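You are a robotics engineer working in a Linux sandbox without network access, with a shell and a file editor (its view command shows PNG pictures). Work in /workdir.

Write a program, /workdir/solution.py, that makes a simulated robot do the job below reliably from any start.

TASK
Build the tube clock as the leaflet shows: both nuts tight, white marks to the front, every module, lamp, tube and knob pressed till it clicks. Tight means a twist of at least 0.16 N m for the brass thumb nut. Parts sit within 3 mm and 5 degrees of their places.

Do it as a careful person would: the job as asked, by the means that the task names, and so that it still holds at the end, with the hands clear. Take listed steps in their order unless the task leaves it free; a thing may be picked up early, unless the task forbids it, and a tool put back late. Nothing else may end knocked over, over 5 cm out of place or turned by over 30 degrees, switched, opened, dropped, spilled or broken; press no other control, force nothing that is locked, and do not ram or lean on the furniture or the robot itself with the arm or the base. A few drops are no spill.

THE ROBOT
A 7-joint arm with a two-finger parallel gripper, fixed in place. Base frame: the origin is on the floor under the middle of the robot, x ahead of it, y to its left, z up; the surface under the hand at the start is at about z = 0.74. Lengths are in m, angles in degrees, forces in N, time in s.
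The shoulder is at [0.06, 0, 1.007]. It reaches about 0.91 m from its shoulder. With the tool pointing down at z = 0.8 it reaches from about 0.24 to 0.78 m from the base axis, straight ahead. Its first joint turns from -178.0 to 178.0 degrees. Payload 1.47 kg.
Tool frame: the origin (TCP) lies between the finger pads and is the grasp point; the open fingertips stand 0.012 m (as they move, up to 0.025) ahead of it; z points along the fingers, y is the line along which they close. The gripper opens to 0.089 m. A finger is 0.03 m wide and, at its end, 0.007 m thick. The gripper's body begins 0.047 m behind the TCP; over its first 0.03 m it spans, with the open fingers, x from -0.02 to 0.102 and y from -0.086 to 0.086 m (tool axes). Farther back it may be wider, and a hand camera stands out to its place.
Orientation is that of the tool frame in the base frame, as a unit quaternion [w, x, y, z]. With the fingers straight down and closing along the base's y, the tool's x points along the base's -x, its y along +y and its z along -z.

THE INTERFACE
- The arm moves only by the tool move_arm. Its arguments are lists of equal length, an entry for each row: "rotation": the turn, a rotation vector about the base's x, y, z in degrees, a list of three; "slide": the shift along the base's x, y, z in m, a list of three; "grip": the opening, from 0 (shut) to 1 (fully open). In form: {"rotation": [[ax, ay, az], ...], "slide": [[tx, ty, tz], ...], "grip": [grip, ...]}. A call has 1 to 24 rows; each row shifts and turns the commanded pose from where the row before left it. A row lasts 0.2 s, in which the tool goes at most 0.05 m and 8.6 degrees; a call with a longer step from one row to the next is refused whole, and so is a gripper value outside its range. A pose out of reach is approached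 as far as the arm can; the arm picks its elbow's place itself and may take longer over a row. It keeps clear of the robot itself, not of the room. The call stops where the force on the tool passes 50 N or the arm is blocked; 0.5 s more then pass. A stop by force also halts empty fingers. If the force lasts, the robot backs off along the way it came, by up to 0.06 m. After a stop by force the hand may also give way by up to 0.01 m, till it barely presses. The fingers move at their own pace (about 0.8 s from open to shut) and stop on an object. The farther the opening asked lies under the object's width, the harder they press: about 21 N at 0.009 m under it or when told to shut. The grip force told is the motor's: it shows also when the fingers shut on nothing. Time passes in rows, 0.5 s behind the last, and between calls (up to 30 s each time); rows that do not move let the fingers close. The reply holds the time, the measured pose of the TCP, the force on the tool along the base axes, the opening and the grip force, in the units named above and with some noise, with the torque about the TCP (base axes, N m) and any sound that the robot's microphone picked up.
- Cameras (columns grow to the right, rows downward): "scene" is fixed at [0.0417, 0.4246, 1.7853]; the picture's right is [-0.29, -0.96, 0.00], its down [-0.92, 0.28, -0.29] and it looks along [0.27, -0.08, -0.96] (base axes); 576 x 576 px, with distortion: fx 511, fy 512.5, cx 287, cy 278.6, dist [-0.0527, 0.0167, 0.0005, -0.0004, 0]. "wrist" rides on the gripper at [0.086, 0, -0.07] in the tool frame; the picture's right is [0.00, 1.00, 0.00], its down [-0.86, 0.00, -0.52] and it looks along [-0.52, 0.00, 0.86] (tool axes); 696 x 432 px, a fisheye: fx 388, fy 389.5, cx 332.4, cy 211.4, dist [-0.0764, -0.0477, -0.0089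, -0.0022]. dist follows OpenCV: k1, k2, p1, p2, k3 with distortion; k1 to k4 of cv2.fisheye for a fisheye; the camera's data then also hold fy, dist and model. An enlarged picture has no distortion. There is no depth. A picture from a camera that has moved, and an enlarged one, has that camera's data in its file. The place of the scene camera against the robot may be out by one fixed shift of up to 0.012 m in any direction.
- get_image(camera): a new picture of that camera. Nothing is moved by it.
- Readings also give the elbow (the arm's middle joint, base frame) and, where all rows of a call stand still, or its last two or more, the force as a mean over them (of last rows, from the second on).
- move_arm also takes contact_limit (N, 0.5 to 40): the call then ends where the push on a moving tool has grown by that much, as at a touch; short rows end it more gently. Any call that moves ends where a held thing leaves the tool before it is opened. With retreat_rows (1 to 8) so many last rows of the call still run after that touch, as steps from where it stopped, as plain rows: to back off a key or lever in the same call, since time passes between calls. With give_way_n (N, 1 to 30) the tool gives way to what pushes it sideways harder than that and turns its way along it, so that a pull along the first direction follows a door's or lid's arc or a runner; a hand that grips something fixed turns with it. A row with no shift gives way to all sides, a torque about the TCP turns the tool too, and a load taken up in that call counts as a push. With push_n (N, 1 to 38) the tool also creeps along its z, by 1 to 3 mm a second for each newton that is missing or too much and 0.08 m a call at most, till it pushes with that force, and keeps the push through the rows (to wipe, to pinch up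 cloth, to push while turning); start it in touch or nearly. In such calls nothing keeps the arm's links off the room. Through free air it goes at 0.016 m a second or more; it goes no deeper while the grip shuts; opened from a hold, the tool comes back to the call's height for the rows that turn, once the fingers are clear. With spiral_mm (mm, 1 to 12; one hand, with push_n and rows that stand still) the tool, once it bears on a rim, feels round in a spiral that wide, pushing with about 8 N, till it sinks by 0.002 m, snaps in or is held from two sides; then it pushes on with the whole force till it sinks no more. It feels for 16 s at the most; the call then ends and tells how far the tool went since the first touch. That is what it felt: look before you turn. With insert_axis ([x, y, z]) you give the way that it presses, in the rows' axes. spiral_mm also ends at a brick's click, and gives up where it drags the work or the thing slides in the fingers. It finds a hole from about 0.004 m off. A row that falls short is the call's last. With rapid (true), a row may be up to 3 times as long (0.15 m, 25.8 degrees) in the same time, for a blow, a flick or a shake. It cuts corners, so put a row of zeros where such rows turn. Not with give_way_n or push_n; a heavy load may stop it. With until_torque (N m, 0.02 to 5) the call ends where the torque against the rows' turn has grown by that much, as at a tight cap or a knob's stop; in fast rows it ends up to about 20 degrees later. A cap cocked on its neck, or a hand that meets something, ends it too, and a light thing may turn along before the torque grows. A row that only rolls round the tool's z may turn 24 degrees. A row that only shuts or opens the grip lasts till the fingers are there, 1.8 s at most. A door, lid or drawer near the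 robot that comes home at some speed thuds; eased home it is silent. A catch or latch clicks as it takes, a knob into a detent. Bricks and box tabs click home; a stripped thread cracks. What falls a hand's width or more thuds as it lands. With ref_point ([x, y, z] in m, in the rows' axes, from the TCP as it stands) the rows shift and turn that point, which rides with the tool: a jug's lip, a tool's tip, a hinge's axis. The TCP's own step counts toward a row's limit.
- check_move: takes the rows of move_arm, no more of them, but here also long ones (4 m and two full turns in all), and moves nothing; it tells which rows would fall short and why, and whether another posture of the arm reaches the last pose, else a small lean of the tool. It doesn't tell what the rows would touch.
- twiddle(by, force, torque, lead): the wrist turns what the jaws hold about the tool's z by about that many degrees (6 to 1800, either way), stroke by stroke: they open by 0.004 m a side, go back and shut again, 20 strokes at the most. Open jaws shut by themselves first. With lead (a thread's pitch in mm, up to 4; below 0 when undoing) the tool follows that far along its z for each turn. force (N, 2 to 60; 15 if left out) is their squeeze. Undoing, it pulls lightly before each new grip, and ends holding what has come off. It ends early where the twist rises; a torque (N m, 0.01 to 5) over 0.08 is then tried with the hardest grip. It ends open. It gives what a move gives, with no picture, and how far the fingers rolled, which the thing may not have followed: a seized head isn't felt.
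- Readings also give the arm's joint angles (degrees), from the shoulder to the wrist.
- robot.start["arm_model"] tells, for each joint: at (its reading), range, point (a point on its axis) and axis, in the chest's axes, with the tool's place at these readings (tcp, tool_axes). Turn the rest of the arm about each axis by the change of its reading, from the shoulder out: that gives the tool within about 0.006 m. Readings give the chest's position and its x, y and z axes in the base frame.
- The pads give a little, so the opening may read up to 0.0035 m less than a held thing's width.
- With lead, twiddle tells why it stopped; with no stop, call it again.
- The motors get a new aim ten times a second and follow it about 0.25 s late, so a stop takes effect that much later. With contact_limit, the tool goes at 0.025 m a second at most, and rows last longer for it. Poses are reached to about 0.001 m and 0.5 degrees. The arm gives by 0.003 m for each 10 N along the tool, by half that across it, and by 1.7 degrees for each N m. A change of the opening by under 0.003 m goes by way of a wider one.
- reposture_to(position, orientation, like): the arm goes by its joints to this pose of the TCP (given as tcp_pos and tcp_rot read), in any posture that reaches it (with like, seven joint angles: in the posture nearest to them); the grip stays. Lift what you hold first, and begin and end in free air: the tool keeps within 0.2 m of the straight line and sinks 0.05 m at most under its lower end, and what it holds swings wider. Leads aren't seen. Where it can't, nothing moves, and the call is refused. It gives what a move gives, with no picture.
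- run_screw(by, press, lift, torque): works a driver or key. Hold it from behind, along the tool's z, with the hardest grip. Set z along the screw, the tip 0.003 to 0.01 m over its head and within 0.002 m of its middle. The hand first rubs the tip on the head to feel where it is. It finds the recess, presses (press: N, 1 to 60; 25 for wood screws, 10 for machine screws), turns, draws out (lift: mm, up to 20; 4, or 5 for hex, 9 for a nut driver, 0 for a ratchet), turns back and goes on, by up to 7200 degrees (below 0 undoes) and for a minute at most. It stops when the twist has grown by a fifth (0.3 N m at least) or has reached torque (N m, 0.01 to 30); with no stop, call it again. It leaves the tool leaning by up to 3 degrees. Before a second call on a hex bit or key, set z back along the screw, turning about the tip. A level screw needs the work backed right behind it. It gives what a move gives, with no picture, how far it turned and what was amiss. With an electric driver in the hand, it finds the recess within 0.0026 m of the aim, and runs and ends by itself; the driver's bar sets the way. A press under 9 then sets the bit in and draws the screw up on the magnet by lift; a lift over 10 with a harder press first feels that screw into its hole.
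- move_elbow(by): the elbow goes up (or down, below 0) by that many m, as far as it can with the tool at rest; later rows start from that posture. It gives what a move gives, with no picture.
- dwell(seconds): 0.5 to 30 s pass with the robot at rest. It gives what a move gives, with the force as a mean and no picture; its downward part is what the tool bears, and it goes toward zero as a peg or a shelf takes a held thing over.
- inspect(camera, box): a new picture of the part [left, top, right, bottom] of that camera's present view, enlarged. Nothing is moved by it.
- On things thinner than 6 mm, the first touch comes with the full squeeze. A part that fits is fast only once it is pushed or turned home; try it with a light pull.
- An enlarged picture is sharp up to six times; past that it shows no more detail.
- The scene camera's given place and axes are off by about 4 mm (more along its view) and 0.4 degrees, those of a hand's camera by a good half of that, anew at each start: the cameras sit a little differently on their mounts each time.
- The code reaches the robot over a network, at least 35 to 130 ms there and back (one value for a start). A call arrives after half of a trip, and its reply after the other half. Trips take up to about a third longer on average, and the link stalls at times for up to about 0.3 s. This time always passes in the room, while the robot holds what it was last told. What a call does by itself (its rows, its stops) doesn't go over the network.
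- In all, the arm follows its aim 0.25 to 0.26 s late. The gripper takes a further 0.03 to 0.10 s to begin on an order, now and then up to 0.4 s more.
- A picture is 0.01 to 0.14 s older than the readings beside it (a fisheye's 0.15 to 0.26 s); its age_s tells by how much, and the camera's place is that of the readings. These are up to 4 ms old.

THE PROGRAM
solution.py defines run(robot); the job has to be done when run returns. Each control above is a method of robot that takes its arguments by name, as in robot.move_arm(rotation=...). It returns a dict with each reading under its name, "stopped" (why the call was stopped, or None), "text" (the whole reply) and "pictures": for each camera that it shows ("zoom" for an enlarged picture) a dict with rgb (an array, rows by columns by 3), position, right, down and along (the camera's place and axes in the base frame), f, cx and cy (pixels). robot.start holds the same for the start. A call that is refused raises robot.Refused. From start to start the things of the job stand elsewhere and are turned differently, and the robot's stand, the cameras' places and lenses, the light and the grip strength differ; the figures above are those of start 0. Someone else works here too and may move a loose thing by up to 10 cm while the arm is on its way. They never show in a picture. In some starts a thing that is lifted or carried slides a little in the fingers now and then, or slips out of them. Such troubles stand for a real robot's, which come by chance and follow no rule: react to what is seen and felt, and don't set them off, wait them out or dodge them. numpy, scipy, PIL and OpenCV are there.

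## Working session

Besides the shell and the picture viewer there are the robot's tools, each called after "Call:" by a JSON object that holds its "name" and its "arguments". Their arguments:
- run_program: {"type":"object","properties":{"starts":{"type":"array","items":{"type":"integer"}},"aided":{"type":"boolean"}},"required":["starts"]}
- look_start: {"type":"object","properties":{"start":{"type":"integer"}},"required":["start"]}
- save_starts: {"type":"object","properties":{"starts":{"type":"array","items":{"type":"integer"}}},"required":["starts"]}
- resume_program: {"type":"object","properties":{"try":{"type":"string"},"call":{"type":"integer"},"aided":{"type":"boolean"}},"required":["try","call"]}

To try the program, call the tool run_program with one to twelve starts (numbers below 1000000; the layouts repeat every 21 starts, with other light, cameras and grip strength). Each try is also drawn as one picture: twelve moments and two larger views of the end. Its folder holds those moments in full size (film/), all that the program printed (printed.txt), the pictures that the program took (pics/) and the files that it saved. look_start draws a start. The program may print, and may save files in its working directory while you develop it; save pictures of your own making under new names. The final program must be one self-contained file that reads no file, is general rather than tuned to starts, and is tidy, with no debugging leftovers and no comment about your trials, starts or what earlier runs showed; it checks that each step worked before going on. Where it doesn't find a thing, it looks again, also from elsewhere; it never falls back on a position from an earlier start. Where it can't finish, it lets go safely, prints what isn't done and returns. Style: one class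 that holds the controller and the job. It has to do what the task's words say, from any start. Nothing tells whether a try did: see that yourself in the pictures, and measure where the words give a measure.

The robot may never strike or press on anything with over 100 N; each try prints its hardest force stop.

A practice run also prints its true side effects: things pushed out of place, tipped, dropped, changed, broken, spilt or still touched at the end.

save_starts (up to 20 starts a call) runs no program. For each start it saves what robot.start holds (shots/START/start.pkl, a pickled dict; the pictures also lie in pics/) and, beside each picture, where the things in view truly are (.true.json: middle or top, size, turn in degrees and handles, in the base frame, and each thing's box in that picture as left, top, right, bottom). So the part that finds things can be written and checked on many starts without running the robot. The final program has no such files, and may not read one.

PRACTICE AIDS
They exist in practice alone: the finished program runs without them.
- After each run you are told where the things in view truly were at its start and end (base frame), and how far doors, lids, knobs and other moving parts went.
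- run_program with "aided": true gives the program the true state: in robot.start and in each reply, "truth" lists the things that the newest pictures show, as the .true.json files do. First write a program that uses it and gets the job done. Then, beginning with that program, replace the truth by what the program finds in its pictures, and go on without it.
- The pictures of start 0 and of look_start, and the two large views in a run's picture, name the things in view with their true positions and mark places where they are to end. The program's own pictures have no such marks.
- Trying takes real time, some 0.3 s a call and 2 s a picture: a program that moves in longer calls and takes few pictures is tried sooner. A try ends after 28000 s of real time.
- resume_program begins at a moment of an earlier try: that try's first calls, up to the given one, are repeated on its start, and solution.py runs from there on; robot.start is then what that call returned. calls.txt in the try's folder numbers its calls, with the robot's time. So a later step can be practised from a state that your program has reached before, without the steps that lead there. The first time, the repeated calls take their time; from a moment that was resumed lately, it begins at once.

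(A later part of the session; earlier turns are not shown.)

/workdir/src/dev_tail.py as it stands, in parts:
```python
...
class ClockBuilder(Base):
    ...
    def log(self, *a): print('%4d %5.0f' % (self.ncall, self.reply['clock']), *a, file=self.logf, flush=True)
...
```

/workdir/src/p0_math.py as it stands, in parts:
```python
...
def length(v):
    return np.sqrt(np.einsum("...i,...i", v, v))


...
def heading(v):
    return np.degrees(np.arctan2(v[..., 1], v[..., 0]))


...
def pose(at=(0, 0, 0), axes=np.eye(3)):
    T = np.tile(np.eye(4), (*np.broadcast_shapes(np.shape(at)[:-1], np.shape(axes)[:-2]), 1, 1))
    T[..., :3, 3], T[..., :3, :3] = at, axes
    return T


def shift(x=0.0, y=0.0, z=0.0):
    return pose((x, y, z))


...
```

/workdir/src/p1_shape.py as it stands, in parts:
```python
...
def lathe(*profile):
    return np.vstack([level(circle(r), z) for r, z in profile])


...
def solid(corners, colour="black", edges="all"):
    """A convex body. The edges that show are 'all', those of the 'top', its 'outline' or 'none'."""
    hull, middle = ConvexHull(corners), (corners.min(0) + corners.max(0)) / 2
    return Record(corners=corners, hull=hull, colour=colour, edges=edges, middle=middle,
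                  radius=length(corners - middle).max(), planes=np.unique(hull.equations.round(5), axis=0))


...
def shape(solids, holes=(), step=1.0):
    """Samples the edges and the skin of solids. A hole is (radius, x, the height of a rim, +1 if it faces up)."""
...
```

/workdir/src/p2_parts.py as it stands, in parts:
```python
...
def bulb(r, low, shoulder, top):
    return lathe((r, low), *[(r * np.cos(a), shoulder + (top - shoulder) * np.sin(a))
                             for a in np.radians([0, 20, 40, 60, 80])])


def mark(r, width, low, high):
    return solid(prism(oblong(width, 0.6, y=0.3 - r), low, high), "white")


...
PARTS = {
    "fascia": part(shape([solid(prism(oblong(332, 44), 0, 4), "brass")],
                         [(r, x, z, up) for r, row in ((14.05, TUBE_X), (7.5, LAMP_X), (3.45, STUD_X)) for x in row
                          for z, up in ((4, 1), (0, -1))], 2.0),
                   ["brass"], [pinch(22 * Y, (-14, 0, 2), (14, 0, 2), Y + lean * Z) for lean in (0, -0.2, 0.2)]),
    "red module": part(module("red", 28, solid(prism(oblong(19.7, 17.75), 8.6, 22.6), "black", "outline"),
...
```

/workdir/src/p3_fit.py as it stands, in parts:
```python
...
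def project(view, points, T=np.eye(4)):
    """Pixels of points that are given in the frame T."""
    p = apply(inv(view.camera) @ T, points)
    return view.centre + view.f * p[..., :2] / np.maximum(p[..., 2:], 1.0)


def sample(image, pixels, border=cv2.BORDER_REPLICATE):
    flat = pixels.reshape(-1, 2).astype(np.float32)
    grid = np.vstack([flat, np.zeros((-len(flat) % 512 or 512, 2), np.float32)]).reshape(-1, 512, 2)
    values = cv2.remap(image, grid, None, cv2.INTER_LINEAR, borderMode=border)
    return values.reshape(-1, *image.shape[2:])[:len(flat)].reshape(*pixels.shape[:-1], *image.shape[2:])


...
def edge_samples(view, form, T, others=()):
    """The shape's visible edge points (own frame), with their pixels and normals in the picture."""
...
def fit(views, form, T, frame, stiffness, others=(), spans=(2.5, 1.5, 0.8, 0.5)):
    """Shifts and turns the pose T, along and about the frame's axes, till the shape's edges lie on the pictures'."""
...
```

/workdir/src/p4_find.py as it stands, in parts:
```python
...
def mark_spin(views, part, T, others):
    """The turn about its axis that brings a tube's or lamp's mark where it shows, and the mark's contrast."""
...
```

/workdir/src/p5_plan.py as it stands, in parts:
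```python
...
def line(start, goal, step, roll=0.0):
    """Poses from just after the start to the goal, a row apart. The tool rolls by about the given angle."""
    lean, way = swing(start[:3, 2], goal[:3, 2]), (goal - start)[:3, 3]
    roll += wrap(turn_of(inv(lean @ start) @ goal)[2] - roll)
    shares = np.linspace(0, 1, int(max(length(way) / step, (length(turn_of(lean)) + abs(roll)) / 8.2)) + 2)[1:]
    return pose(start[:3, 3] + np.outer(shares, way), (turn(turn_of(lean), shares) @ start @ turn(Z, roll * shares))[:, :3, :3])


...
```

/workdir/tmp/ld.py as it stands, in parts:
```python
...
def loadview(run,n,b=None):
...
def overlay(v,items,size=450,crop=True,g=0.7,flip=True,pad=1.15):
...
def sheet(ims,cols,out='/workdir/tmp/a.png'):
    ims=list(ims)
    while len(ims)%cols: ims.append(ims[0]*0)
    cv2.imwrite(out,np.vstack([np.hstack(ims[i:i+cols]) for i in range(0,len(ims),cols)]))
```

```bash
cd /workdir && cat > tmp/lg.sh <<'EOF'
#!/bin/bash
# lg.sh run from to [all]
awk -v a=$2 -v b=$3 '$1>=a && $1<=b' /workdir/runs/$1/log.txt | { if [ -z "$4" ]; then grep -v '^ *[0-9]* *[0-9]*    \.' ; else grep -v move_e | { if [ "$4" = q ]; then cat; else sed 's/ q \[[^]]*\]//'; fi; }; fi; } | sed -e 's/stopped in row \([0-9]*\): the force on the tool changed by as much as was asked[^[]* part/TOUCH\1 part/' -e "s/'contact_limit': /cl/" -e 's/  */ /g' | cut -c1-230
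EOF
chmod +x tmp/lg.sh; grep -n "ATTEMPT\|RECOVER" runs/014_start12/log.txt | cut -c1-110 | head -16; tmp/lg.sh 014_start12 118 262 all | grep -v EXAMINE | head -150
```

```text
71:  51   101 ATTEMPT red module [-72.7  60.   26. ] real 178
97:  70   163 ATTEMPT blue module [ 0. 60. 26.] real 242
121:  87   197 ATTEMPT yellow module [72.9 60.  26. ] real 293
144: 103   224 ATTEMPT spacer [-152.    0.   24.] real 336
168: 120   255 ATTEMPT spacer [152.   0.  24.] real 379
194: 139   299 ATTEMPT fascia [ 0.  0. 38.] real 443
217: 155   329 ATTEMPT nut [-152.    0.   42.] real 482
248: 179   495 ATTEMPT nut [152.   0.  42.] real 773
277: 201   654 ATTEMPT lamp [-48.   0.  28.] real 1024
292: 213   692 RECOVER <run_path>.Trouble: the lamp isn't where it was
305: 223   715 ATTEMPT lamp [-48.   0.  28.] real 1074
320: 235   753 RECOVER <run_path>.Trouble: the lamp isn't where it was
333: 245   776 ATTEMPT lamp [-48.   0.  28.] real 1128
348: 257   814 RECOVER <run_path>.Trouble: the lamp isn't where it was
361: 267   838 ATTEMPT lamp [-48.   0.  28.] real 1179
376: 279   877 RECOVER <run_path>.Trouble: the lamp isn't where it was
 118 254 . move_a 1 [-152.2 0.6 50.9] lean 1 F [ 0.2 -0.6 -1.3] Mz -0.03 w 26.8 
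 119 255 . move_a 5 [-153. 0.5 79. ] lean 2 F [ 0.4 0.8 -0.1] Mz 0.01 w 26.8 
 120 255 look [-152. 0. 31.] 44 TRUE brass spacer [-151.7 0.2 31.2] tilt 0
 120 255 RESULT True
 120 255 ATTEMPT spacer [152. 0. 24.] real 379
 121 262 . move_a 24 [-380.7 31.2 139.1] lean 9 F [ 0.3 0.1 -0.4] Mz -0.04 w 88.7 
 122 263 . move_a 1 [-380.7 31.2 139.1] lean 9 F [-0.1 -0.8 0.1] Mz 0.04 w 88.7 
 123 263 look [-418.7 35.6 7. ] 44 TRUE brass spacer [-419.1 35.3 7.2] tilt 0
 123 263 SEEN spacer [-419.2 35.5 7. ] tilt 0 yaw 22 sup 0.82 mark 0.00 views 1
 123 263 PLAN 0.3s cost 1.19 w 14 gap 6.5 tip [0. 0. 3.5] lean 0 -> 0 cam 172 -> 45 to spacer [152. 0. 31.] tilt 0 yaw -105
 124 269 . move_a 24 [-417.4 37.9 127.8] lean 0 F [ 0.6 0.1 -0.5] Mz -0.01 w 26.3 
 125 271 . move_a 6 [-418.4 33.9 57.6] lean 0 F [ 0. -0.8 0.6] Mz 0.00 w 26.3 
 126 271 look [-419.2 35.5 7. ] 44 TRUE brass spacer [-419.1 35.3 7.2] tilt 0
 127 272 . move_a 1 [-417.7 34.8 46.7] lean 0 F [ 0.4 -0.8 0.8] Mz 0.01 w 26.3 
 128 274 . move_a 4 {cl4} [-419.5 35.2 27.9] lean 0 F [ 0.6 0.7 -0.2] Mz -0.01 w 26.3 
 129 275 . move_a 1 [-419.5 35.2 27.8] lean 0 F [-0.4 -0.3 0. ] Mz -0.01 w 13.0 
 129 275 PICKED spacer [-419.1 35.5 7. ] tilt 0 yaw 22
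 130 276 . move_a 4 {cl15} [-419.3 36.7 44.3] lean 0 F [ 0.4 -0.8 -0.8] Mz 0.02 w 13.0 part [-418.9 36.5 16.5]
 131 282 . move_a 24 [151.5 1.3 84.5] lean 0 F [ 0.1 0.3 -0.4] Mz 0.00 w 13.0 part [151.1 0.9 56.7]
 132 282 look [151.2 1. 63.7] 54 TRUE brass spacer [151.6 1.2 64.2] tilt 0
 132 282 HOLD spacer [151.2 1. 63.7] tilt 0 yaw -105 sup [86.3 87.4 87.4] [0. 0. 0.3] [0. 0. 0.3] => spacer [151.2 1. 63.7] tilt 0 yaw -105
 133 283 . move_a 1 [152.9 1.2 81.8] lean 0 F [-1.1 -1. 0.8] Mz -0.06 w 13.0 part [152.6 0.8 54. ]
 134 284 . move_a 8 {cl3} [152.7 1.3 74.6] lean 0 F [-0.3 -0.6 0. ] Mz -0.01 w 13.0 TOUCH3 part [152.4 1. 46.8]
 135 286 . move_a 9 {'push_n': 5} [152.2 1. 72.7] lean 0 F [-0.3 -0.3 0. ] Mz 0.02 w 13.0 part [151.9 0.7 44.9]
 136 296 . move_a 3 {'push_n': 8, 'spiral_mm': 3} [152.9 -1.3 51.8] lean 1 F [-0.6 -0.1 0.3] Mz -0.01 w 13.0 stopped in row 3: it sank and bears again, or is held from two sides; the c {'the tool went since the first ': '[-0.0012,
 137 297 . move_a 1 [152.9 -1.4 51.7] lean 1 F [-0.2 -0.1 -0.6] Mz 0.00 w 26.6 
 138 299 . move_a 5 [153.1 -0.7 79.9] lean 1 F [ 0.7 0.7 -0.1] Mz 0.01 w 26.7 
 139 299 look [152. 0. 31.] 44 TRUE brass spacer [152.3 -0.9 31.2] tilt 0
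 139 299 RESULT True
 139 299 ATTEMPT fascia [ 0. 0. 38.] real 443
 140 303 . move_a 17 [ 61.2 -166. 213.2] lean 9 F [0.6 0.7 1.1] Mz -0.02 w 88.6 
 141 303 look [ 0.2 -110. 16. ] 362 TRUE gold fascia [ -0.3 -110. 16.2] tilt 0
 141 303 SEEN fascia [ 0.3 -109.9 16. ] tilt 0 yaw 0 sup 0.71 mark 0.00 views 1
 141 303 PLAN 2.8s cost 0.19 w 44 gap 6.5 tip [ 0. 0. -1.5] lean 0 -> 0 cam -180 -> 180 to fascia [ 0. 0. 40.] tilt 0 yaw 0
 142 312 . move_a 24 [ 13.3 -122.8 99.4] lean 2 F [-0.1 -0.6 0. ] Mz 0.01 w 56.7 
 143 315 . move_a 10 [ -1.1 -111. 63.6] lean 0 F [ 0.6 -1.1 -0.6] Mz -0.01 w 56.7 
 144 315 look [ 0.3 -109.9 16. ] 362 TRUE gold fascia [ -0.3 -110. 16.2] tilt 0
 145 316 . move_a 1 [ 0.2 -110.5 54.5] lean 0 F [0.1 0.4 0.3] Mz 0.00 w 56.7 
 146 317 . move_a 4 {cl4} [ -0.2 -109.8 35.6] lean 0 F [-0.5 0.4 0. ] Mz 0.00 w 56.7 
 147 319 . move_a 1 [ -0.2 -110. 35.7] lean 0 F [ 0.2 -1.3 0.1] Mz -0.09 w 44.2 
 147 319 PICKED fascia [ 0.1 -110.2 16.1] tilt 0 yaw 0
 148 320 . move_a 5 {cl15} [ 0.2 -108.5 51.7] lean 0 F [-0.4 -0.7 -1.6] Mz -0.02 w 44.2 part [ 0.4 -108.4 30.1]
 149 323 . move_a 9 [-0.4 -0.8 79.1] lean 0 F [ 0.6 -0.1 -1.1] Mz 0.00 w 44.2 part [-0.2 -0.7 57.5]
 150 323 look [-0.2 -0.7 59.5] 372 TRUE gold fascia [-0.4 -1.1 59.2] tilt 0
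 150 323 HOLD fascia [-0.2 -0.7 59.5] tilt 0 yaw 0 sup [45.9 72.7 72.7] [-0.1 0.2 0.1] [-0.1 0.2 0.1] => fascia [-0. -1. 59.3] tilt 0 yaw 0
 151 324 . move_a 1 [-0.3 -0.8 75.2] lean 0 F [-0.4 0.1 -1.1] Mz 0.01 w 44.2 part [ 0.1 -1. 53.4]
 152 326 . move_a 5 {cl3} [-0.8 0.1 59.7] lean 0 F [0.4 0.1 0.1] Mz -0.05 w 44.2 TOUCH5 part [-0.4 -0.1 37.9]
 153 327 . move_a 1 [-0.9 0.1 59.7] lean 0 F [ 0.5 -0.1 -0.2] Mz 0.01 w 57.4 
 154 329 . move_a 5 [-0.3 0.1 87.4] lean 0 F [-0.6 0.3 -0.2] Mz -0.02 w 57.4 
 155 329 look [ 0. 0. 40.] 362 TRUE gold fascia [-0.4 0.3 40.2] tilt 0
 155 329 RESULT True
 155 329 ATTEMPT nut [-152. 0. 42.] real 482
 156 335 . move_a 24 [174.2 -96.2 125.4] lean 6 F [0.4 0.4 0.1] Mz 0.01 w 88.7 
 157 339 . move_a 14 [ 260. -144.4 143.2] lean 9 F [ 0.4 -0.2 0.6] Mz 0.01 w 88.7 
 158 339 look [ 250. -106.6 8. ] 54 TRUE brass thumb nut [ 250. -106.9 8.2] tilt 0
 158 339 SEEN nut [ 250. -106.9 8. ] tilt 0 yaw 91 sup 0.78 mark 0.00 views 1
 158 339 PLAN 1.0s cost 0.05 w 24 gap 6.5 tip [0. 0. 3.] lean 0 -> 0 cam 61 -> 105 to nut [-152. 0. 50.] tilt 0 yaw 135
 159 346 . move_a 23 [ 250.7 -106.8 57.5] lean 0 F [ 0.4 -0.2 -0.6] Mz -0.06 w 37.1 
 160 346 look [ 250. -106.9 8. ] 54 TRUE brass thumb nut [ 250. -106.9 8.2] tilt 0
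 161 347 . move_a 1 [ 251. -107.6 47.6] lean 0 F [-0.2 0.2 1.3] Mz -0.02 w 37.1 
 162 348 . move_a 4 {cl4} [ 251.2 -105.6 27.1] lean 0 F [-0.5 0.8 0.7] Mz 0.01 w 37.1 
 163 349 . move_a 1 [ 251.3 -105.8 27.4] lean 0 F [0.5 0.1 1.3] Mz -0.04 w 23.7 
 163 349 PICKED nut [ 250.1 -106.7 8. ] tilt 0 yaw 91
 164 351 . move_a 5 {cl15} [ 251.3 -106.3 44.3] lean 0 F [-0.2 -0.1 -0.8] Mz 0.01 w 23.7 part [ 250.6 -107.5 16.9]
 165 356 . move_a 24 [-137.4 -5.2 97.2] lean 0 F [ 0.4 0.6 -1.1] Mz 0.04 w 23.7 part [-136.7 -4.3 69.8]
 166 358 . move_a 4 [-151.7 -1.7 85.5] lean 0 F [ 0.2 -0.2 -0.2] Mz 0.02 w 23.7 part [-150.9 -0.4 58.1]
 167 358 look [-150.9 -0.5 66.1] 64 TRUE brass thumb nut [-151. -0.5 66.2] tilt 0
 167 358 HOLD nut [-150.9 -0.5 66.1] tilt 0 yaw -91 sup [64.4 68.3 55.9] [-0.1 -0.1 0.2] [-4.2 3.2 -1. ] => nut [-150.9 -0.5 66.1] tilt 0 yaw -91
 168 359 . move_a 1 [-151.6 -1.6 80.7] lean 0 F [ 0.2 -0.8 0. ] Mz 0.01 w 23.7 part [-150.8 -0.4 53.3]
 169 360 . move_a 4 {cl3} [-151.9 -1.5 74.8] lean 0 F [-0.6 0.6 0.6] Mz 0.02 w 23.7 TOUCH4 part [-151.1 -0.4 47.4]
 170 363 . move_a 11 {'push_n': 3} [-150.7 -0.7 74.3] lean 0 F [-0.5 -0.1 2.2] Mz 0.02 w 23.6 part [-151.8 -1.1 46.9]
 171 365 . move_a 6 {cl4} [-150.7 -0.9 74.3] lean 0 F [-1.5 -0.5 0.5] Mz -0.03 w 23.6 TOUCH6 part [-151.8 -1.2 46.9]
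 172 366 . move_a 1 [-150.7 -0.9 74.3] lean 0 F [-1.1 3.5 -0.9] Mz -0.05 w 23.6 part [-151.8 -1.2 46.9]
 173 425 . twiddl 0 {'by': 1080, 'force': 20, 'torque': 0.25, 'lead': 1.0} [-151. -1.5 70.6] lean 1 F [ 0.5 -0.1 0.1] Mz 0.00 w 35.6 {'fingers rolled': '1000.0', 'strokes': '7'} 
 174 490 . twiddl 0 {'by': 1080, 'force': 20, 'torque': 0.25, 'lead': 1.0} [-151.6 -1.5 67.3] lean 1 F [0. 0. 0.9] Mz -0.02 w 36.0 the twist at the wrist rose to the torque asked for {'fingers rolled': '800.0', 'strokes': '7'} 
 175 491 . move_a 1 [-151.6 -1.5 67.4] lean 1 F [-0.3 0.3 0. ] Mz 0.01 w 23.1 
 176 492 . move_a 12 {'until_torque': 0.2} [-151.6 -1.5 67.4] lean 1 F [ 0.2 -0.8 0.4] Mz -0.12 w 23.1 stopped in row 2: the torque grew by the amount asked; the commanded pose i part [-152.4 -2.8 40. ]
 177 493 . move_a 1 [-151.6 -1.5 67.4] lean 1 F [-0.1 -0.2 0. ] Mz 0.04 w 37.3 
 178 495 . move_a 5 [-151.6 -1.1 95.4] lean 1 F [ 0.5 0.4 -0.1] Mz -0.02 w 37.3 
 179 495 look [-152. 0. 50.] 54 TRUE brass thumb nut [-151.7 -1.2 50.2] tilt 0
 179 495 RESULT True
 179 495 ATTEMPT nut [152. 0. 42.] real 773
 180 501 . move_a 24 [ 314.4 -146.2 142.9] lean 9 F [-0.1 -0.1 0.4] Mz 0.00 w 89.0 
 181 501 look [ 310. -106.4 8. ] 54 TRUE brass thumb nut [ 309.4 -106.9 8.2] tilt 0
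 181 501 SEEN nut [ 309.7 -106.7 8. ] tilt 0 yaw -122 sup 0.78 mark 0.00 views 1
 181 501 PLAN 0.3s cost 0.05 w 24 gap 6.5 tip [0. 0. 3.] lean 0 -> 0 cam 58 -> 75 to nut [152. 0. 50.] tilt 0 yaw -105
 182 507 . move_a 24 [ 310.7 -105.9 55.5] lean 0 F [ 0. -0.3 -0.6] Mz -0.03 w 37.0 
 183 507 look [ 309.7 -106.7 8. ] 54 TRUE brass thumb nut [ 309.4 -106.9 8.2] tilt 0
 184 508 . move_a 1 [ 311.1 -106.6 44.3] lean 0 F [-0.1 -0.3 -0.2] Mz 0.02 w 37.0 
 185 509 . move_a 4 {cl4} [ 309.9 -106.4 27.9] lean 0 F [ 0.1 -0.2 0.3] Mz 0.00 w 37.0 
 186 511 . move_a 1 [ 309.9 -106.3 28.1] lean 0 F [ 0. -0.6 -0.5] Mz 0.01 w 24.1 
 186 511 PICKED nut [ 310. -106.7 8. ] tilt 0 yaw -122
 187 512 . move_a 5 {cl15} [ 311.1 -105.4 43.6] lean 0 F [-0.1 -0.4 -0.5] Mz 0.01 w 24.1 part [ 311. -105.7 15.5]
 188 518 . move_a 24 [150.5 -0.2 85.8] lean 0 F [ 0. -0.8 -0.2] Mz -0.01 w 24.1 part [151. 0. 57.7]
 189 518 look [150.9 -0. 65.7] 64 TRUE brass thumb nut [150.9 0.5 66.2] tilt 1
 189 518 HOLD nut [150.9 -0. 65.7] tilt 0 yaw 24 sup [68.2 68.7 68.7] [0. 0.1 0.1] [0. 0.1 0.1] => nut [150.9 -0. 65.7] tilt 0 yaw 24
 190 519 . move_a 1 [150.5 0.1 80.8] lean 0 F [ 0.7 -0.4 0.3] Mz 0.00 w 24.1 part [150.9 0.3 52.7]
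 191 520 . move_a 4 {cl3} [150.5 -0.8 75.1] lean 0 F [ 0.6 -0.1 -5.2] Mz 0.02 w 24.1 TOUCH3 part [150.9 -0.6 47. ]
 192 523 . move_a 11 {'push_n': 3} [152.5 -0.2 74.7] lean 1 F [ 2.1 -0.3 3. ] Mz 0.02 w 24.1 part [152.4 -0. 46.6]
 193 524 . move_a 6 {cl4} [152.4 -0.4 74.7] lean 1 F [2.7 1.4 0.1] Mz 0.02 w 24.1 TOUCH4 part [152.4 -0.3 46.6]
 194 525 . move_a 1 [152.5 -0.5 74.7] lean 0 F [ 3.7 1. -0.8] Mz -0.01 w 24.1 part [152.3 -0.3 46.6]
 195 585 . twiddl 0 {'by': 1080, 'force': 20, 'torque': 0.25, 'lead': 1.0} [151.7 -0.4 72.1] lean 0 F [-0.2 -0.5 0.2] Mz 0.00 w 35.6 {'fingers rolled': '1000.0', 'strokes': '7'} 
 196 650 . twiddl 0 {'by': 1080, 'force': 20, 'torque': 0.25, 'lead': 1.0} [151.9 -0.6 68.5] lean 0 F [ 0. -0.1 -0.3] Mz 0.01 w 35.9 the twist at the wrist rose to the torque asked for {'fingers rolled': '851.0', 'strokes': '7'} 
 197 651 . move_a 1 [151.9 -0.6 68.6] lean 0 F [-0.7 0.8 -0.6] Mz 0.08 w 23.1 
 198 652 . move_a 12 {'until_torque': 0.2} [151.7 -0.6 68.6] lean 0 F [-0.1 -1.6 0.1] Mz -0.05 w 23.1 stopped in row 2: the torque grew by the amount asked; the commanded pose i part [151.4 -0.4 40.5]
 199 653 . move_a 1 [151.7 -0.6 68.6] lean 0 F [-0.1 0.3 1.3] Mz -0.04 w 37.0 
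 200 654 . move_a 5 [151. -0.3 95.4] lean 0 F [-0.7 -0.7 -0.2] Mz -0.02 w 37.0 
 201 654 look [152. 0. 50.] 54 TRUE brass thumb nut [151.6 -0.2 50.2] tilt 0
 201 654 RESULT True
 201 654 ATTEMPT lamp [-48. 0. 28.] real 1024
 202 660 . move_a 24 [-136.6 -76.4 130.8] lean 13 F [-0.7 -0. 0.3] Mz 0.01 w 88.2 
 203 665 . move_a 21 [-374.6 -136.3 160.7] lean 24 F [ 0.4 -0.6 -0.2] Mz 0.00 w 88.2 
 204 665 look [-374.7 -57.3 34.3] 92 TRUE colon lamp [-375.1 -58. 35.2] tilt 0
 205 671 . move_a 22 [-458.9 -78.6 156.6] lean 29 F [0.2 0.2 0. ] Mz 0.02 w 88.2 
 206 671 look [-375. -57.2 35. ] 92 TRUE colon lamp [-375.1 -58. 35.2] tilt 0
 207 676 . move_a 15 [-432. -113.5 162.7] lean 24 F [-0.1 -1. 0.2] Mz -0.01 w 88.2 
 208 676 look [-375. -57.5 35. ] 92 TRUE colon lamp [-375.1 -58. 35.2] tilt 0
 209 682 . move_a 24 [-342.5 -76.8 162.2] lean 12 F [0.8 0. 0.7] Mz -0.01 w 88.2 
 210 686 . move_a 15 [-295.2 -58.5 161.5] lean 24 F [-0.2 0.1 -0.2] Mz 0.01 w 88.2 
 211 686 look [-374.9 -57.6 35. ] 92 TRUE colon lamp [-375.1 -58. 35.2] tilt 0
 212 692 . move_a 20 [-374. 3.6 171.1] lean 16 F [-0.1 1.1 -0.5] Mz 0.03 w 88.2 
 213 692 look [-374.9 -57.6 34.9] 92 TRUE colon lamp [-375.1 -58. 35.2] tilt 0
 213 692 NOT SEEN lamp [-374.7 -57.3 34.3] tilt 0 yaw -1 sup 0.66 mark 0.31 views 0
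 213 692 RECOVER <run_path>.Trouble: the lamp isn't where it was
 214 694 . move_a 1 [-374. 3.6 171.2] lean 16 F [ 0.8 0.1 -0.3] Mz 0.00 w 88.2 
 215 695 . move_a 1 [-374. 3.6 171.2] lean 16 F [0.4 0. 0.4] Mz -0.01 w 88.2 
 216 701 . move_a 24 [-379.8 -145. 250.6] lean 3 F [-0.1 -0.1 0.5] Mz 0.03 w 88.2 
 217 702 . move_a 6 [-381. -165.9 261.4] lean 6 F [ 0.6 -0.1 -0.7] Mz 0.01 w 88.2 
 218 702 look [-374.7 -57.3 0. ] 330 TRUE colon lamp [-375.1 -58. 35.2] tilt 0
 219 709 . move_a 24 [-366.6 -120.8 272.3] lean 11 F [-0.4 0.1 0.5] Mz 0.01 w 88.2 
 220 712 . move_a 16 [-358.2 -94.5 278.8] lean 15 F [-0.1 -0.1 1.2] Mz -0.03 w 88.2 
 221 712 look [-374.7 -57.3 0. ] 330 TRUE colon lamp [-375.1 -58. 35.2] tilt 0
 222 715 . move_a 8 [-265.3 -62.5 260.4] lean 6 F [-0.5 0.5 0.1] Mz 0.01 w 88.2 
 223 715 look [-374.7 -57.3 0. ] 330 TRUE colon lamp [-375.1 -58. 35.2] tilt 0
 223 715 ADD lamp [-374.9 -57.5 34.9] tilt 0 yaw -1 sup 0.62 mark 0.98
 223 715 RESULT False
 223 715 ATTEMPT lamp [-48. 0. 28.] real 1074
 224 722 . move_a 24 [-330.3 -106.4 200. ] lean 15 F [ 0.6 -0.1 -0.4] Mz 0.00 w 88.2 
 225 726 . move_a 18 [-376.3 -136. 160.5] lean 24 F [0.8 0.4 0.4] Mz -0.03 w 88.2 
 226 726 look [-374.9 -57.5 34.9] 92 TRUE colon lamp [-375.1 -58. 35.2] tilt 0
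 227 732 . move_a 22 [-459.2 -80.5 155.5] lean 30 F [0.4 0.1 0.6] Mz 0.00 w 88.2 
 228 732 look [-375.1 -57.4 34.9] 92 TRUE colon lamp [-375.1 -58. 35.2] tilt 0
 229 737 . move_a 15 [-432. -113.8 160.9] lean 24 F [-0. 0.4 0.4] Mz 0.02 w 88.2 
 230 737 look [-375.1 -57.5 35. ] 92 TRUE colon lamp [-375.1 -58. 35.2] tilt 0
 231 743 . move_a 24 [-343.3 -77.2 160.9] lean 12 F [-0.1 -0.1 -0.3] Mz 0.01 w 88.2 
 232 747 . move_a 15 [-295.4 -58.3 160. ] lean 24 F [-0.9 0.5 -0.5] Mz -0.01 w 88.2 
 233 747 look [-375.1 -57.6 34.9] 92 TRUE colon lamp [-375.1 -58. 35.2] tilt 0
 234 753 . move_a 20 [-373.9 3. 171.5] lean 16 F [-0.1 0.4 1. ] Mz 0.00 w 88.2 
 235 753 look [-375. -57.5 34.9] 92 TRUE colon lamp [-375.1 -58. 35.2] tilt 0
 235 753 NOT SEEN lamp [-374.9 -57.5 34.9] tilt 0 yaw -1 sup 0.62 mark 0.98 views 0
```

```bash
cd /workdir/tmp && cat > q.py <<'EOF'
from ld import *
V=[loadview('014_start12',n) for n in (204,206,208,211)]
T=shift(-375,-57.5,4)
for v in V: print(mark_spin([v],PARTS['lamp'],T,v.others), length(v.camera[:3,3]-T[:3,3]))
sheet([overlay(v,[],400,False) for v in V]+[overlay(v,[(PARTS['lamp'],T)],400) for v in V],4)
EOF
python q.py
```

```text
(np.float64(80.0), np.float64(0.0)) 256.72221177583265
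(np.float64(0.0), np.float64(0.0)) 257.2808996807306
(np.float64(2.0), np.float64(0.19162368774414062)) 258.2104164745713
(np.float64(158.0), np.float64(0.040752410888671875)) 257.84027036135524
```

View /workdir/tmp/a.png

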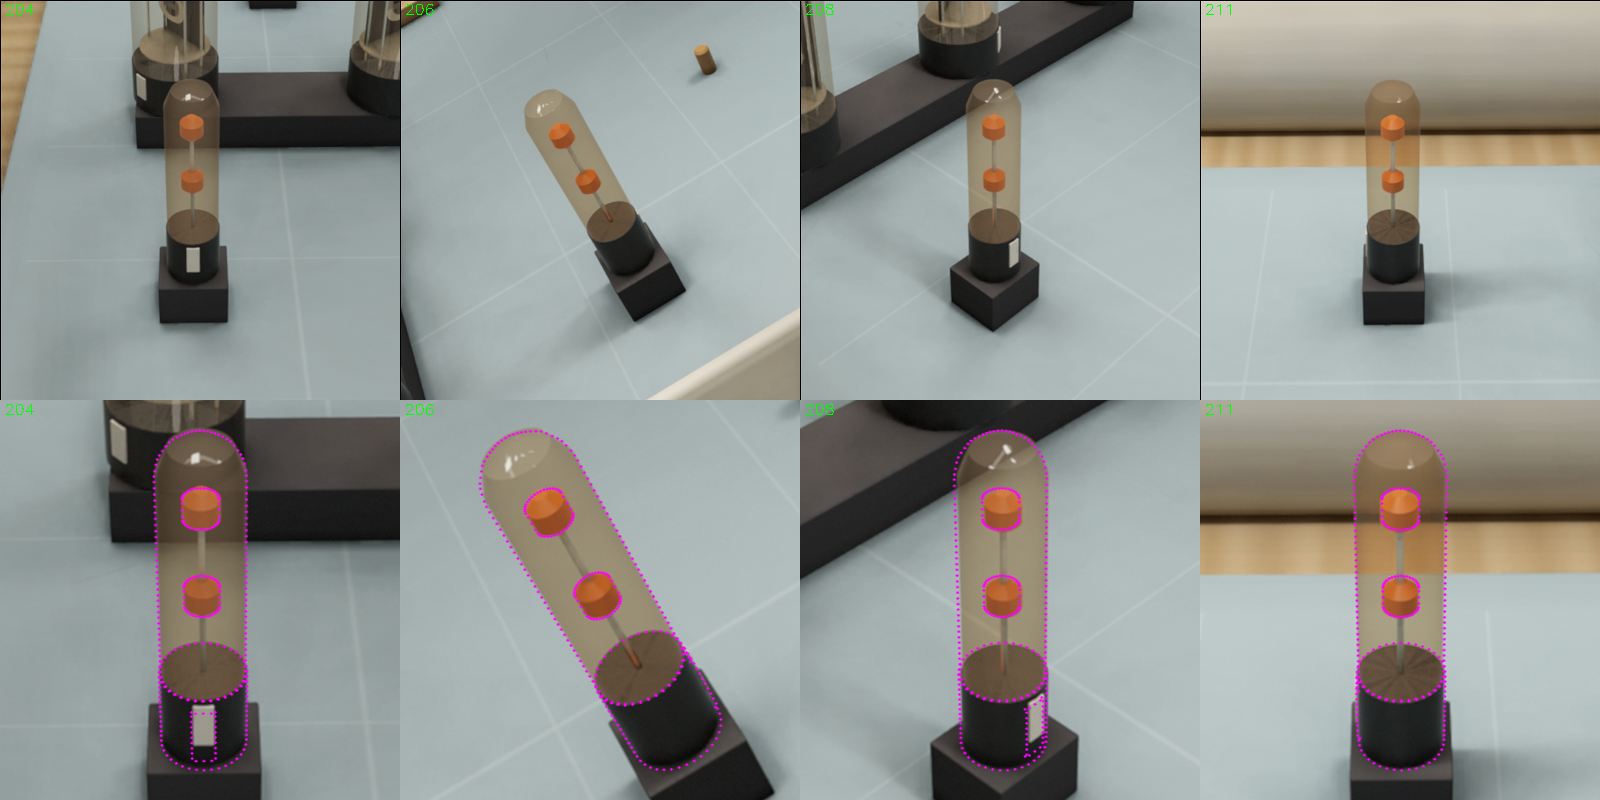

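```bash
cd /workdir/tmp && cat >> ld.py <<'EOF'
def rect(v,O,U,W,lo,hi,s,st=2,g=0.6):
    x,y=np.meshgrid(np.arange(lo[0],hi[0],1/s),np.arange(hi[1],lo[1],-1/s))
    uv=project(v,np.array(O)+x[...,None]*U+y[...,None]*W).astype('f4')
    im=cv2.remap(v.rgb,uv[...,0],uv[...,1],cv2.INTER_CUBIC)[:,:,::-1]; im=(255*(im/255.)**g).astype('u1'); o=im.copy()
    for a in range(-500,500,st):
        x=int(round((a-lo[0])*s)); y=int(round((hi[1]-a)*s))
        cv2.line(o,(x,0),(x,2000),(0,255,0),1); cv2.line(o,(0,y),(2000,y),(0,255,0),1)
    im=cv2.addWeighted(im,.82,o,.18,0)
    for a in range(-500,500,st*2):
        x=int(round((a-lo[0])*s)); y=int(round((hi[1]-a)*s))
        cv2.putText(im,str(a),(x-8,10),0,.38,(255,0,255),1); cv2.putText(im,str(a),(0,y+3),0,.38,(255,0,255),1)
    return im
def pack(ims,out='/workdir/tmp/a.png'):
    H=max(i.shape[0] for i in ims); cv2.imwrite(out,np.hstack([np.pad(i,((0,H-i.shape[0]),(0,4),(0,0))) for i in ims]))
def sharpness(views,form,T):
    s=[]
    for v in views:
        _,p,n=edge_samples(v,form,T,v.others)
        a,b=sample(v.image,p+1.2*n),sample(v.image,p-1.2*n)
        c=np.linalg.norm(a-b,axis=1)/(40+np.maximum(a,b).mean(1)); s.append(np.sqrt(c+0.01))
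    return np.concatenate(s).mean()
def tune(build,par,sets,rounds=(0.5,0.2,0.1),fixed=(),stiff=(.3,.3,1e4,1e5,1e5,.02)):
    """sets: list of [views,T]"""
    par=dict(par)
    for st in rounds:
        form=build(**par)
        for s in sets: s[1]=fit(s[0],form,s[1],pose(s[1][:3,3]),stiff,s[0][0].others,(max(2.5*st,.5),0.5))
        for k in par:
            if k in fixed: continue
            sc=[]
            for j in range(-3,4):
                form=build(**{**par,k:par[k]+st*j}); sc.append(np.mean([sharpness(V,form,T) for V,T in sets]))
            par[k]=round(par[k]+st*(np.argmax(sc)-3),2)
    return {k:float(v) for k,v in par.items()}
EOF
cat > q.py <<'EOF'
from ld import *
V=[loadview('014_start12',n) for n in (204,206,208,211,213)]
T=shift(-375,-57.5,4)
def build(r,top,gr,sh,gt,mw,ml,mh,mr,o1,o2,orad,oh):
    return shape([solid(lathe((r, 8), (r, top))), solid(bulb(gr, top, sh, gt), "glass", "outline"), mark(mr, mw, ml, mh),
                        *[solid(lathe((orad, z - oh), (orad, z + oh)), "orange", "outline") for z in (o1, o2)]])
S=[[V,T]]
p=tune(build,dict(r=6.35,top=21.5,gr=6.15,sh=56,gt=62,mw=3.4,ml=12.5,mh=20,mr=6.6,o1=35.5,o2=50.6,orad=2.5,oh=1.65),S); print(p,S[0][1][:3,3],heading(S[0][1][:3,0]))
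sheet([overlay(v,[(build(**p),S[0][1])],500) for v in V[:3]],3)
EOF
python q.py; cd ..; tmp/lg.sh 014_start0 50 330 | grep -v "EXAMINE\|ADD" | head -120
```

```text
{'r': 6.25, 'top': 21.2, 'gr': 6.05, 'sh': 55.8, 'gt': 62.2, 'mw': 3.1, 'ml': 13.0, 'mh': 20.5, 'mr': 6.9, 'o1': 35.4, 'o2': 50.5, 'orad': 2.5, 'oh': 1.55} [-374.9  -57.6    4. ] -0.5313086501391835
 51 132 look [-307.7 -42.8 12.8] 135 TRUE digit tube [-308.2 -43.5 11.8] tilt 91
 54 143 look [-307.8 -42.8 12.8] 135 TRUE digit tube [-308.2 -43.5 11.8] tilt 91
 54 143 SEEN tube [-307.9 -42.7 12.8] tilt 90 yaw 2 sup 0.66 mark 0.23 views 2
 54 143 PLAN 2.7s cost 5.05 w 25 gap 6.5 tip [ 4.1 -1. 43.8] lean 23 -> 68 cam -90 -> 75 to tube [-315. 18. 40.9] tilt 0 yaw 89
 57 152 look [-307.9 -42.7 12.8] 105 TRUE digit tube [-308.2 -43.5 11.8] tilt 91
 60 156 PICKED tube [-307.8 -42.7 12.9] tilt 90 yaw 2
 64 166 look [-314.6 21. 59.6] 115 TRUE digit tube [-314.7 22.2 59.8] tilt 1
 64 166 HOLD tube [-314.6 21. 59.6] tilt 0 yaw 89 sup [41.4 59.1 55.9] [ 0.5 0.4 -0.3] [-0.1 1.2 -1.2] => tube [-314.5 21.6 59.9] tilt 0 yaw 89
 69 175 RESULT False
 69 175 ATTEMPT red module [-72.7 60. 26. ] real 278
 72 182 look [-255. 107.4 16.4] 74 TRUE red power module [-255.5 107.2 14.8] tilt 0
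 72 182 SEEN red module [-255. 107.3 16.4] tilt 0 yaw 0 sup 0.75 mark 0.00 views 1
 72 182 PLAN 1.8s cost 0.14 w 28 gap 6.5 tip [10. 0. 4.3] lean 0 -> 0 cam -180 -> 180 to red module [-72.7 60. 37.4] tilt 0 yaw 0
 75 192 look [-255. 107.3 16.4] 74 TRUE red power module [-255.5 107.2 14.8] tilt 0
 78 195 PICKED red module [-255. 107.2 16.4] tilt 0 yaw -0
 82 201 look [-74.7 59.1 53.1] 84 TRUE red power module [-74.4 59.5 52.8] tilt 2
 82 201 HOLD red module [-74.7 59.1 53.1] tilt 0 yaw 0 sup [37.4 50.5 46.7] [-0.3 -0.3 0.9] [ 1.3 -2.8 0.1] => red module [-74.4 59.2 53.6] tilt 1 yaw 0
 88 209 look [-72.7 60. 37.4] 74 TRUE red power module [-72.2 60.2 36.8] tilt 2
 88 209 RESULT True
 88 209 ATTEMPT blue module [ 0. 60. 26.] real 322
 91 217 look [-345. 107.1 13.8] 74 TRUE blue timer module [-346. 107. 12.8] tilt 0
 91 217 SEEN blue module [-345.2 106.5 13.8] tilt 0 yaw 90 sup 0.91 mark 0.00 views 1
 91 217 PLAN 1.9s cost 1.56 w 28 gap 6.5 tip [-0.3 0. 3.7] lean 15 -> 15 cam 90 -> 0 to blue module [ 0. 60. 34.8] tilt 0 yaw 0
 93 224 look [-345.2 106.5 13.8] 74 TRUE blue timer module [-346. 107. 12.8] tilt 0
 96 227 PICKED blue module [-345.3 106.6 13.7] tilt 0 yaw 90
 99 233 look [-0.3 59.4 50.9] 84 TRUE blue timer module [ 1.3 58.9 49.8] tilt 2
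 99 233 HOLD blue module [-0.3 59.4 50.9] tilt 0 yaw 0 sup [47.9 72. 71.3] [0.6 0.6 0. ] [-0.1 1.3 -0.3] => blue module [ 0.4 59.5 50.5] tilt 0 yaw 0
 105 242 look [ 0. 60. 34.8] 74 TRUE blue timer module [-0.8 59.6 33.8] tilt 1
 105 242 RESULT True
 105 242 ATTEMPT yellow module [72.9 60. 26. ] real 369
 107 247 look [273.9 91.7 10.5] 104 TRUE yellow receiver module [273.5 91.3 8.8] tilt 32
 110 258 look [273.9 91.8 10.5] 104 TRUE yellow receiver module [273.5 91.3 8.8] tilt 32
 110 258 SEEN yellow module [273.9 91.9 10.5] tilt 32 yaw -152 sup 0.81 mark 0.00 views 2
 110 258 PLAN 2.0s none
 110 258 PLAN 0.3s cost 4.37 w 44 gap 6.5 tip [ 0. -6.4 5.7] lean 17 -> 15 cam 118 -> 90 to yellow module [255. 108. 15.6] tilt 0 yaw 180
 112 267 look [273.9 91.9 10.5] 74 TRUE yellow receiver module [273.5 91.3 8.8] tilt 32
 115 271 PICKED yellow module [273.8 91.6 10.6] tilt 32 yaw -152
 118 276 look [254. 107.8 33.3] 84 TRUE yellow receiver module [254.4 106.1 31.8] tilt 2
 118 276 HOLD yellow module [254. 107.8 33.3] tilt 0 yaw -180 sup [48.8 51.3 48.1] [-0.2 -0.1 0.6] [-0.1 -1.6 11.3] => yellow module [254. 107.8 33.3] tilt 0 yaw -180
 123 285 RESULT False
 123 285 ATTEMPT yellow module [72.9 60. 26. ] real 419
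 126 292 look [255. 108. 15.6] 74 TRUE yellow receiver module [254.4 107.5 13.8] tilt 0
 126 292 SEEN yellow module [254.5 108.3 15.6] tilt 0 yaw -179 sup 0.87 mark 0.00 views 1
 126 292 PLAN 0.2s cost 0.16 w 28 gap 6.5 tip [-6. 0. 4.3] lean 0 -> 0 cam 1 -> 180 to yellow module [72.9 60. 36.6] tilt 0 yaw 0
 128 297 look [254.5 108.3 15.6] 74 TRUE yellow receiver module [254.4 107.5 13.8] tilt 0
 131 302 PICKED yellow module [254.5 108.2 15.6] tilt 0 yaw -179
 135 310 look [74.5 60. 53.3] 84 TRUE yellow receiver module [74.1 59.8 51.8] tilt 1
 135 310 HOLD yellow module [74.5 60. 53.3] tilt 0 yaw -0 sup [61.9 75.4 53.3] [-0.4 -0.2 0. ] [ 0.1 1.5 10. ] => yellow module [74.9 60. 53.5] tilt 0 yaw -0
 141 318 look [72.9 60. 36.6] 74 TRUE yellow receiver module [72. 60.5 34.8] tilt 1
 141 318 RESULT True
 141 318 ATTEMPT spacer [-152. 0. 24.] real 461
 144 326 look [-206.8 -40.3 7. ] 44 TRUE brass spacer [-207.1 -41.2 5.8] tilt 0
 144 326 SEEN spacer [-206.9 -40.4 7. ] tilt 0 yaw -5 sup 0.88 mark 0.00 views 1
 144 326 PLAN 1.3s cost 1.18 w 14 gap 6.5 tip [0. 0. 3.5] lean 0 -> 0 cam 100 -> 135 to spacer [-152. 0. 31.] tilt 0 yaw 30
 146 333 look [-206.9 -40.4 7. ] 44 TRUE digit tube [-250.3 17.4 39.8] tilt 0
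 146 333 RECOVER <run_path>.Trouble: the spacer is no longer where it was
 148 336 RESULT False
 148 336 ATTEMPT spacer [-152. 0. 24.] real 478
 150 342 look [-161.9 117.5 7. ] 44 TRUE brass spacer [-162.2 117.3 5.8] tilt 0
 150 342 SEEN spacer [-162.1 117.7 7. ] tilt 0 yaw -55 sup 0.89 mark 0.00 views 1
 150 342 PLAN 0.2s cost 1.41 w 14 gap 6.5 tip [-5.2 3. 3.5] lean 0 -> 0 cam 95 -> 120 to spacer [-152. 0. 31.] tilt 0 yaw -30
 152 348 look [-162.1 117.7 7. ] 44 TRUE brass spacer [-162.2 117.3 5.8] tilt 0
 155 352 PICKED spacer [-162.3 117.7 7. ] tilt 0 yaw -55
 158 356 look [-152. 0.3 64.8] 54 TRUE brass spacer [-151.3 0.6 63.8] tilt 1
 158 356 HOLD spacer [-152. 0.3 64.8] tilt 0 yaw -30 sup [70. 76.6 76.6] [-0.1 -0.1 0. ] [-0.1 -0.1 0. ] => spacer [-151.9 0.2 64.9] tilt 0 yaw -30
 165 381 look [-152. 0. 31.] 44 TRUE brass spacer [-152.7 -0.8 29.8] tilt 0
 165 381 RESULT True
 165 381 ATTEMPT spacer [152. 0. 24.] real 556
 167 387 look [-206.9 -40.4 7. ] 44 TRUE brass spacer [-152.7 -0.8 29.8] tilt 0
 170 397 look [-206.9 -40.3 7. ] 44 TRUE brass spacer [-152.7 -0.8 29.8] tilt 0
 170 397 NOT SEEN spacer [-206.9 -40.4 7. ] tilt 0 yaw -5 sup 0.88 mark 0.00 views 0
 170 397 RECOVER <run_path>.Trouble: the spacer isn't where it was
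 174 403 look [-206.9 -40.4 0. ] 330 TRUE brass spacer [-152.7 -0.8 29.8] tilt 0
 177 413 look [-206.9 -40.4 0. ] 330 TRUE brass spacer [-152.7 -0.8 29.8] tilt 0
 179 415 look [-206.9 -40.4 0. ] 330 TRUE brass spacer [-152.7 -0.8 29.8] tilt 0
 179 415 RESULT False
 179 415 ATTEMPT spacer [152. 0. 24.] real 588
 181 420 look [-211.5 44.9 7. ] 44 TRUE brass spacer [-211.5 45.1 5.8] tilt 0
 181 420 SEEN spacer [-211.8 45.1 7. ] tilt 0 yaw -172 sup 0.87 mark 0.00 views 1
 181 420 PLAN 0.3s cost 1.23 w 14 gap 6.5 tip [0. 0. 3.5] lean 0 -> 0 cam -172 -> 45 to spacer [152. 0. 31.] tilt 0 yaw 45
 184 429 look [-211.8 45.1 7. ] 44 TRUE brass spacer [-211.5 45.1 5.8] tilt 0
 187 432 PICKED spacer [-211.7 45. 7. ] tilt 0 yaw -172
 191 441 look [152.6 1. 66.4] 54 TRUE brass spacer [152. 0.5 65.8] tilt 1
 191 441 HOLD spacer [152.6 1. 66.4] tilt 0 yaw 45 sup [54.2 76.9 69.3] [-0.4 -0.4 -0.1] [-1.4 0.1 5.9] => spacer [152.3 0.7 66.9] tilt 0 yaw 45
 196 447 look [152. 0. 31.] 44 TRUE brass spacer [152. 0.5 29.8] tilt 0
 196 447 RESULT True
 196 447 ATTEMPT fascia [ 0. 0. 38.] real 622
 198 451 look [ 0.1 -109.9 16. ] 362 TRUE gold fascia [ 0.2 -110.8 14.8] tilt 0
 198 451 SEEN fascia [ 0.3 -109.8 15.9] tilt 0 yaw 0 sup 0.81 mark 0.00 views 1
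 198 451 PLAN 1.7s cost 0.14 w 44 gap 6.5 tip [ 0. 0. -1.5] lean 0 -> 0 cam -180 -> 180 to fascia [ 0. 0. 40.] tilt 0 yaw 0
 201 461 look [ 0.3 -109.8 15.9] 362 TRUE gold fascia [ 0.2 -110.8 14.8] tilt 0
 204 466 PICKED fascia [ 0.3 -110. 16. ] tilt 0 yaw 0
 207 470 look [ 0.1 2.7 59.5] 372 TRUE gold fascia [ 0. 2.3 58.8] tilt 0
 207 470 HOLD fascia [ 0.1 2.7 59.5] tilt 0 yaw 0 sup [67.8 83.3 83.3] [-0.2 -0.3 -0. ] [-0.2 -0.3 -0. ] => fascia [ 0.3 2.7 59.8] tilt 0 yaw 0
 214 482 look [ 0. 0. 40.] 362 TRUE gold fascia [-1.4 -0.5 38.8] tilt 0
 214 482 RESULT True
 214 482 ATTEMPT nut [-152. 0. 42.] real 690
 217 491 look [ 249.9 -106.3 8. ] 54 TRUE brass thumb nut [ 249.8 -106.8 6.8] tilt 0
 217 491 SEEN nut [ 250.2 -106.4 8. ] tilt 0 yaw 159 sup 0.82 mark 0.00 views 1
 217 491 PLAN 1.3s cost 0.05 w 24 gap 6.5 tip [0. 0. 3.] lean 0 -> 0 cam 69 -> 120 to nut [-152. 0. 50.] tilt 0 yaw -150
 219 499 look [ 250.2 -106.4 8. ] 54 TRUE brass thumb nut [ 249.8 -106.8 6.8] tilt 0
 222 502 PICKED nut [ 250. -106.4 8. ] tilt 0 yaw 160
 227 512 look [-151.2 1.4 66.1] 64 TRUE brass thumb nut [-150.6 1.3 65.8] tilt 1
 227 512 HOLD nut [-151.2 1.4 66.1] tilt 0 yaw -21 sup [28.2 73.3 74.1] [-0.6 -0.6 -0.1] [-1.5 0.1 -1.7] => nut [-150.9 2. 66.6] tilt 0 yaw -21
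 243 911 look [-152. 0. 50.] 54 TRUE brass thumb nut [-152. -1.5 48.8] tilt 0
 243 911 RESULT True
 243 911 ATTEMPT nut [152. 0. 42.] real 1458
 247 923 look [ 309.9 -106.2 8. ] 54 TRUE brass thumb nut [ 310.6 -106.6 6.8] tilt 0
 247 923 SEEN nut [ 310. -106.2 8. ] tilt 0 yaw -80 sup 0.82 mark 0.00 views 1
 247 923 PLAN 0.3s cost 0.05 w 24 gap 6.5 tip [0. 0. 3.] lean 0 -> 0 cam 55 -> 90 to nut [152. 0. 50.] tilt 0 yaw -45
 249 929 look [ 310. -106.2 8. ] 54 TRUE brass thumb nut [ 310.6 -106.6 6.8] tilt 0
 252 933 PICKED nut [ 310. -106.3 8. ] tilt 0 yaw -79
 256 941 look [152.5 0.1 65.4] 64 TRUE brass thumb nut [152.7 -0.2 64.8] tilt 1
 256 941 HOLD nut [152.5 0.1 65.4] tilt 0 yaw 80 sup [34.8 76.5 76.6] [-0.7 -0.5 0.2] [-1.3 -0. 1.7] => nut [153.1 0.5 65.9] tilt 0 yaw 80
 265 1089 RECOVER <run_path>.Trouble: the nut isn't tight
 274 1112 look [-67.3 -97.8 0. ] 330 TRUE gold fascia [-1.4 -9. 42.8] tilt 1
 277 1122 look [-67.3 -97.8 0. ] 330 TRUE gold fascia [-1.4 -9. 42.8] tilt 1
 279 1126 look [-67.3 -97.8 0. ] 330 TRUE gold fascia [-1.4 -9. 42.8] tilt 1
 281 1140 look [ 65.9 -27.6 52.4] 84 TRUE gold fascia [-1.4 -9. 42.8] tilt 1
 284 1150 look [ 69.1 -26.6 50.6] 84 TRUE gold fascia [-1.4 -9. 42.8] tilt 1
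```

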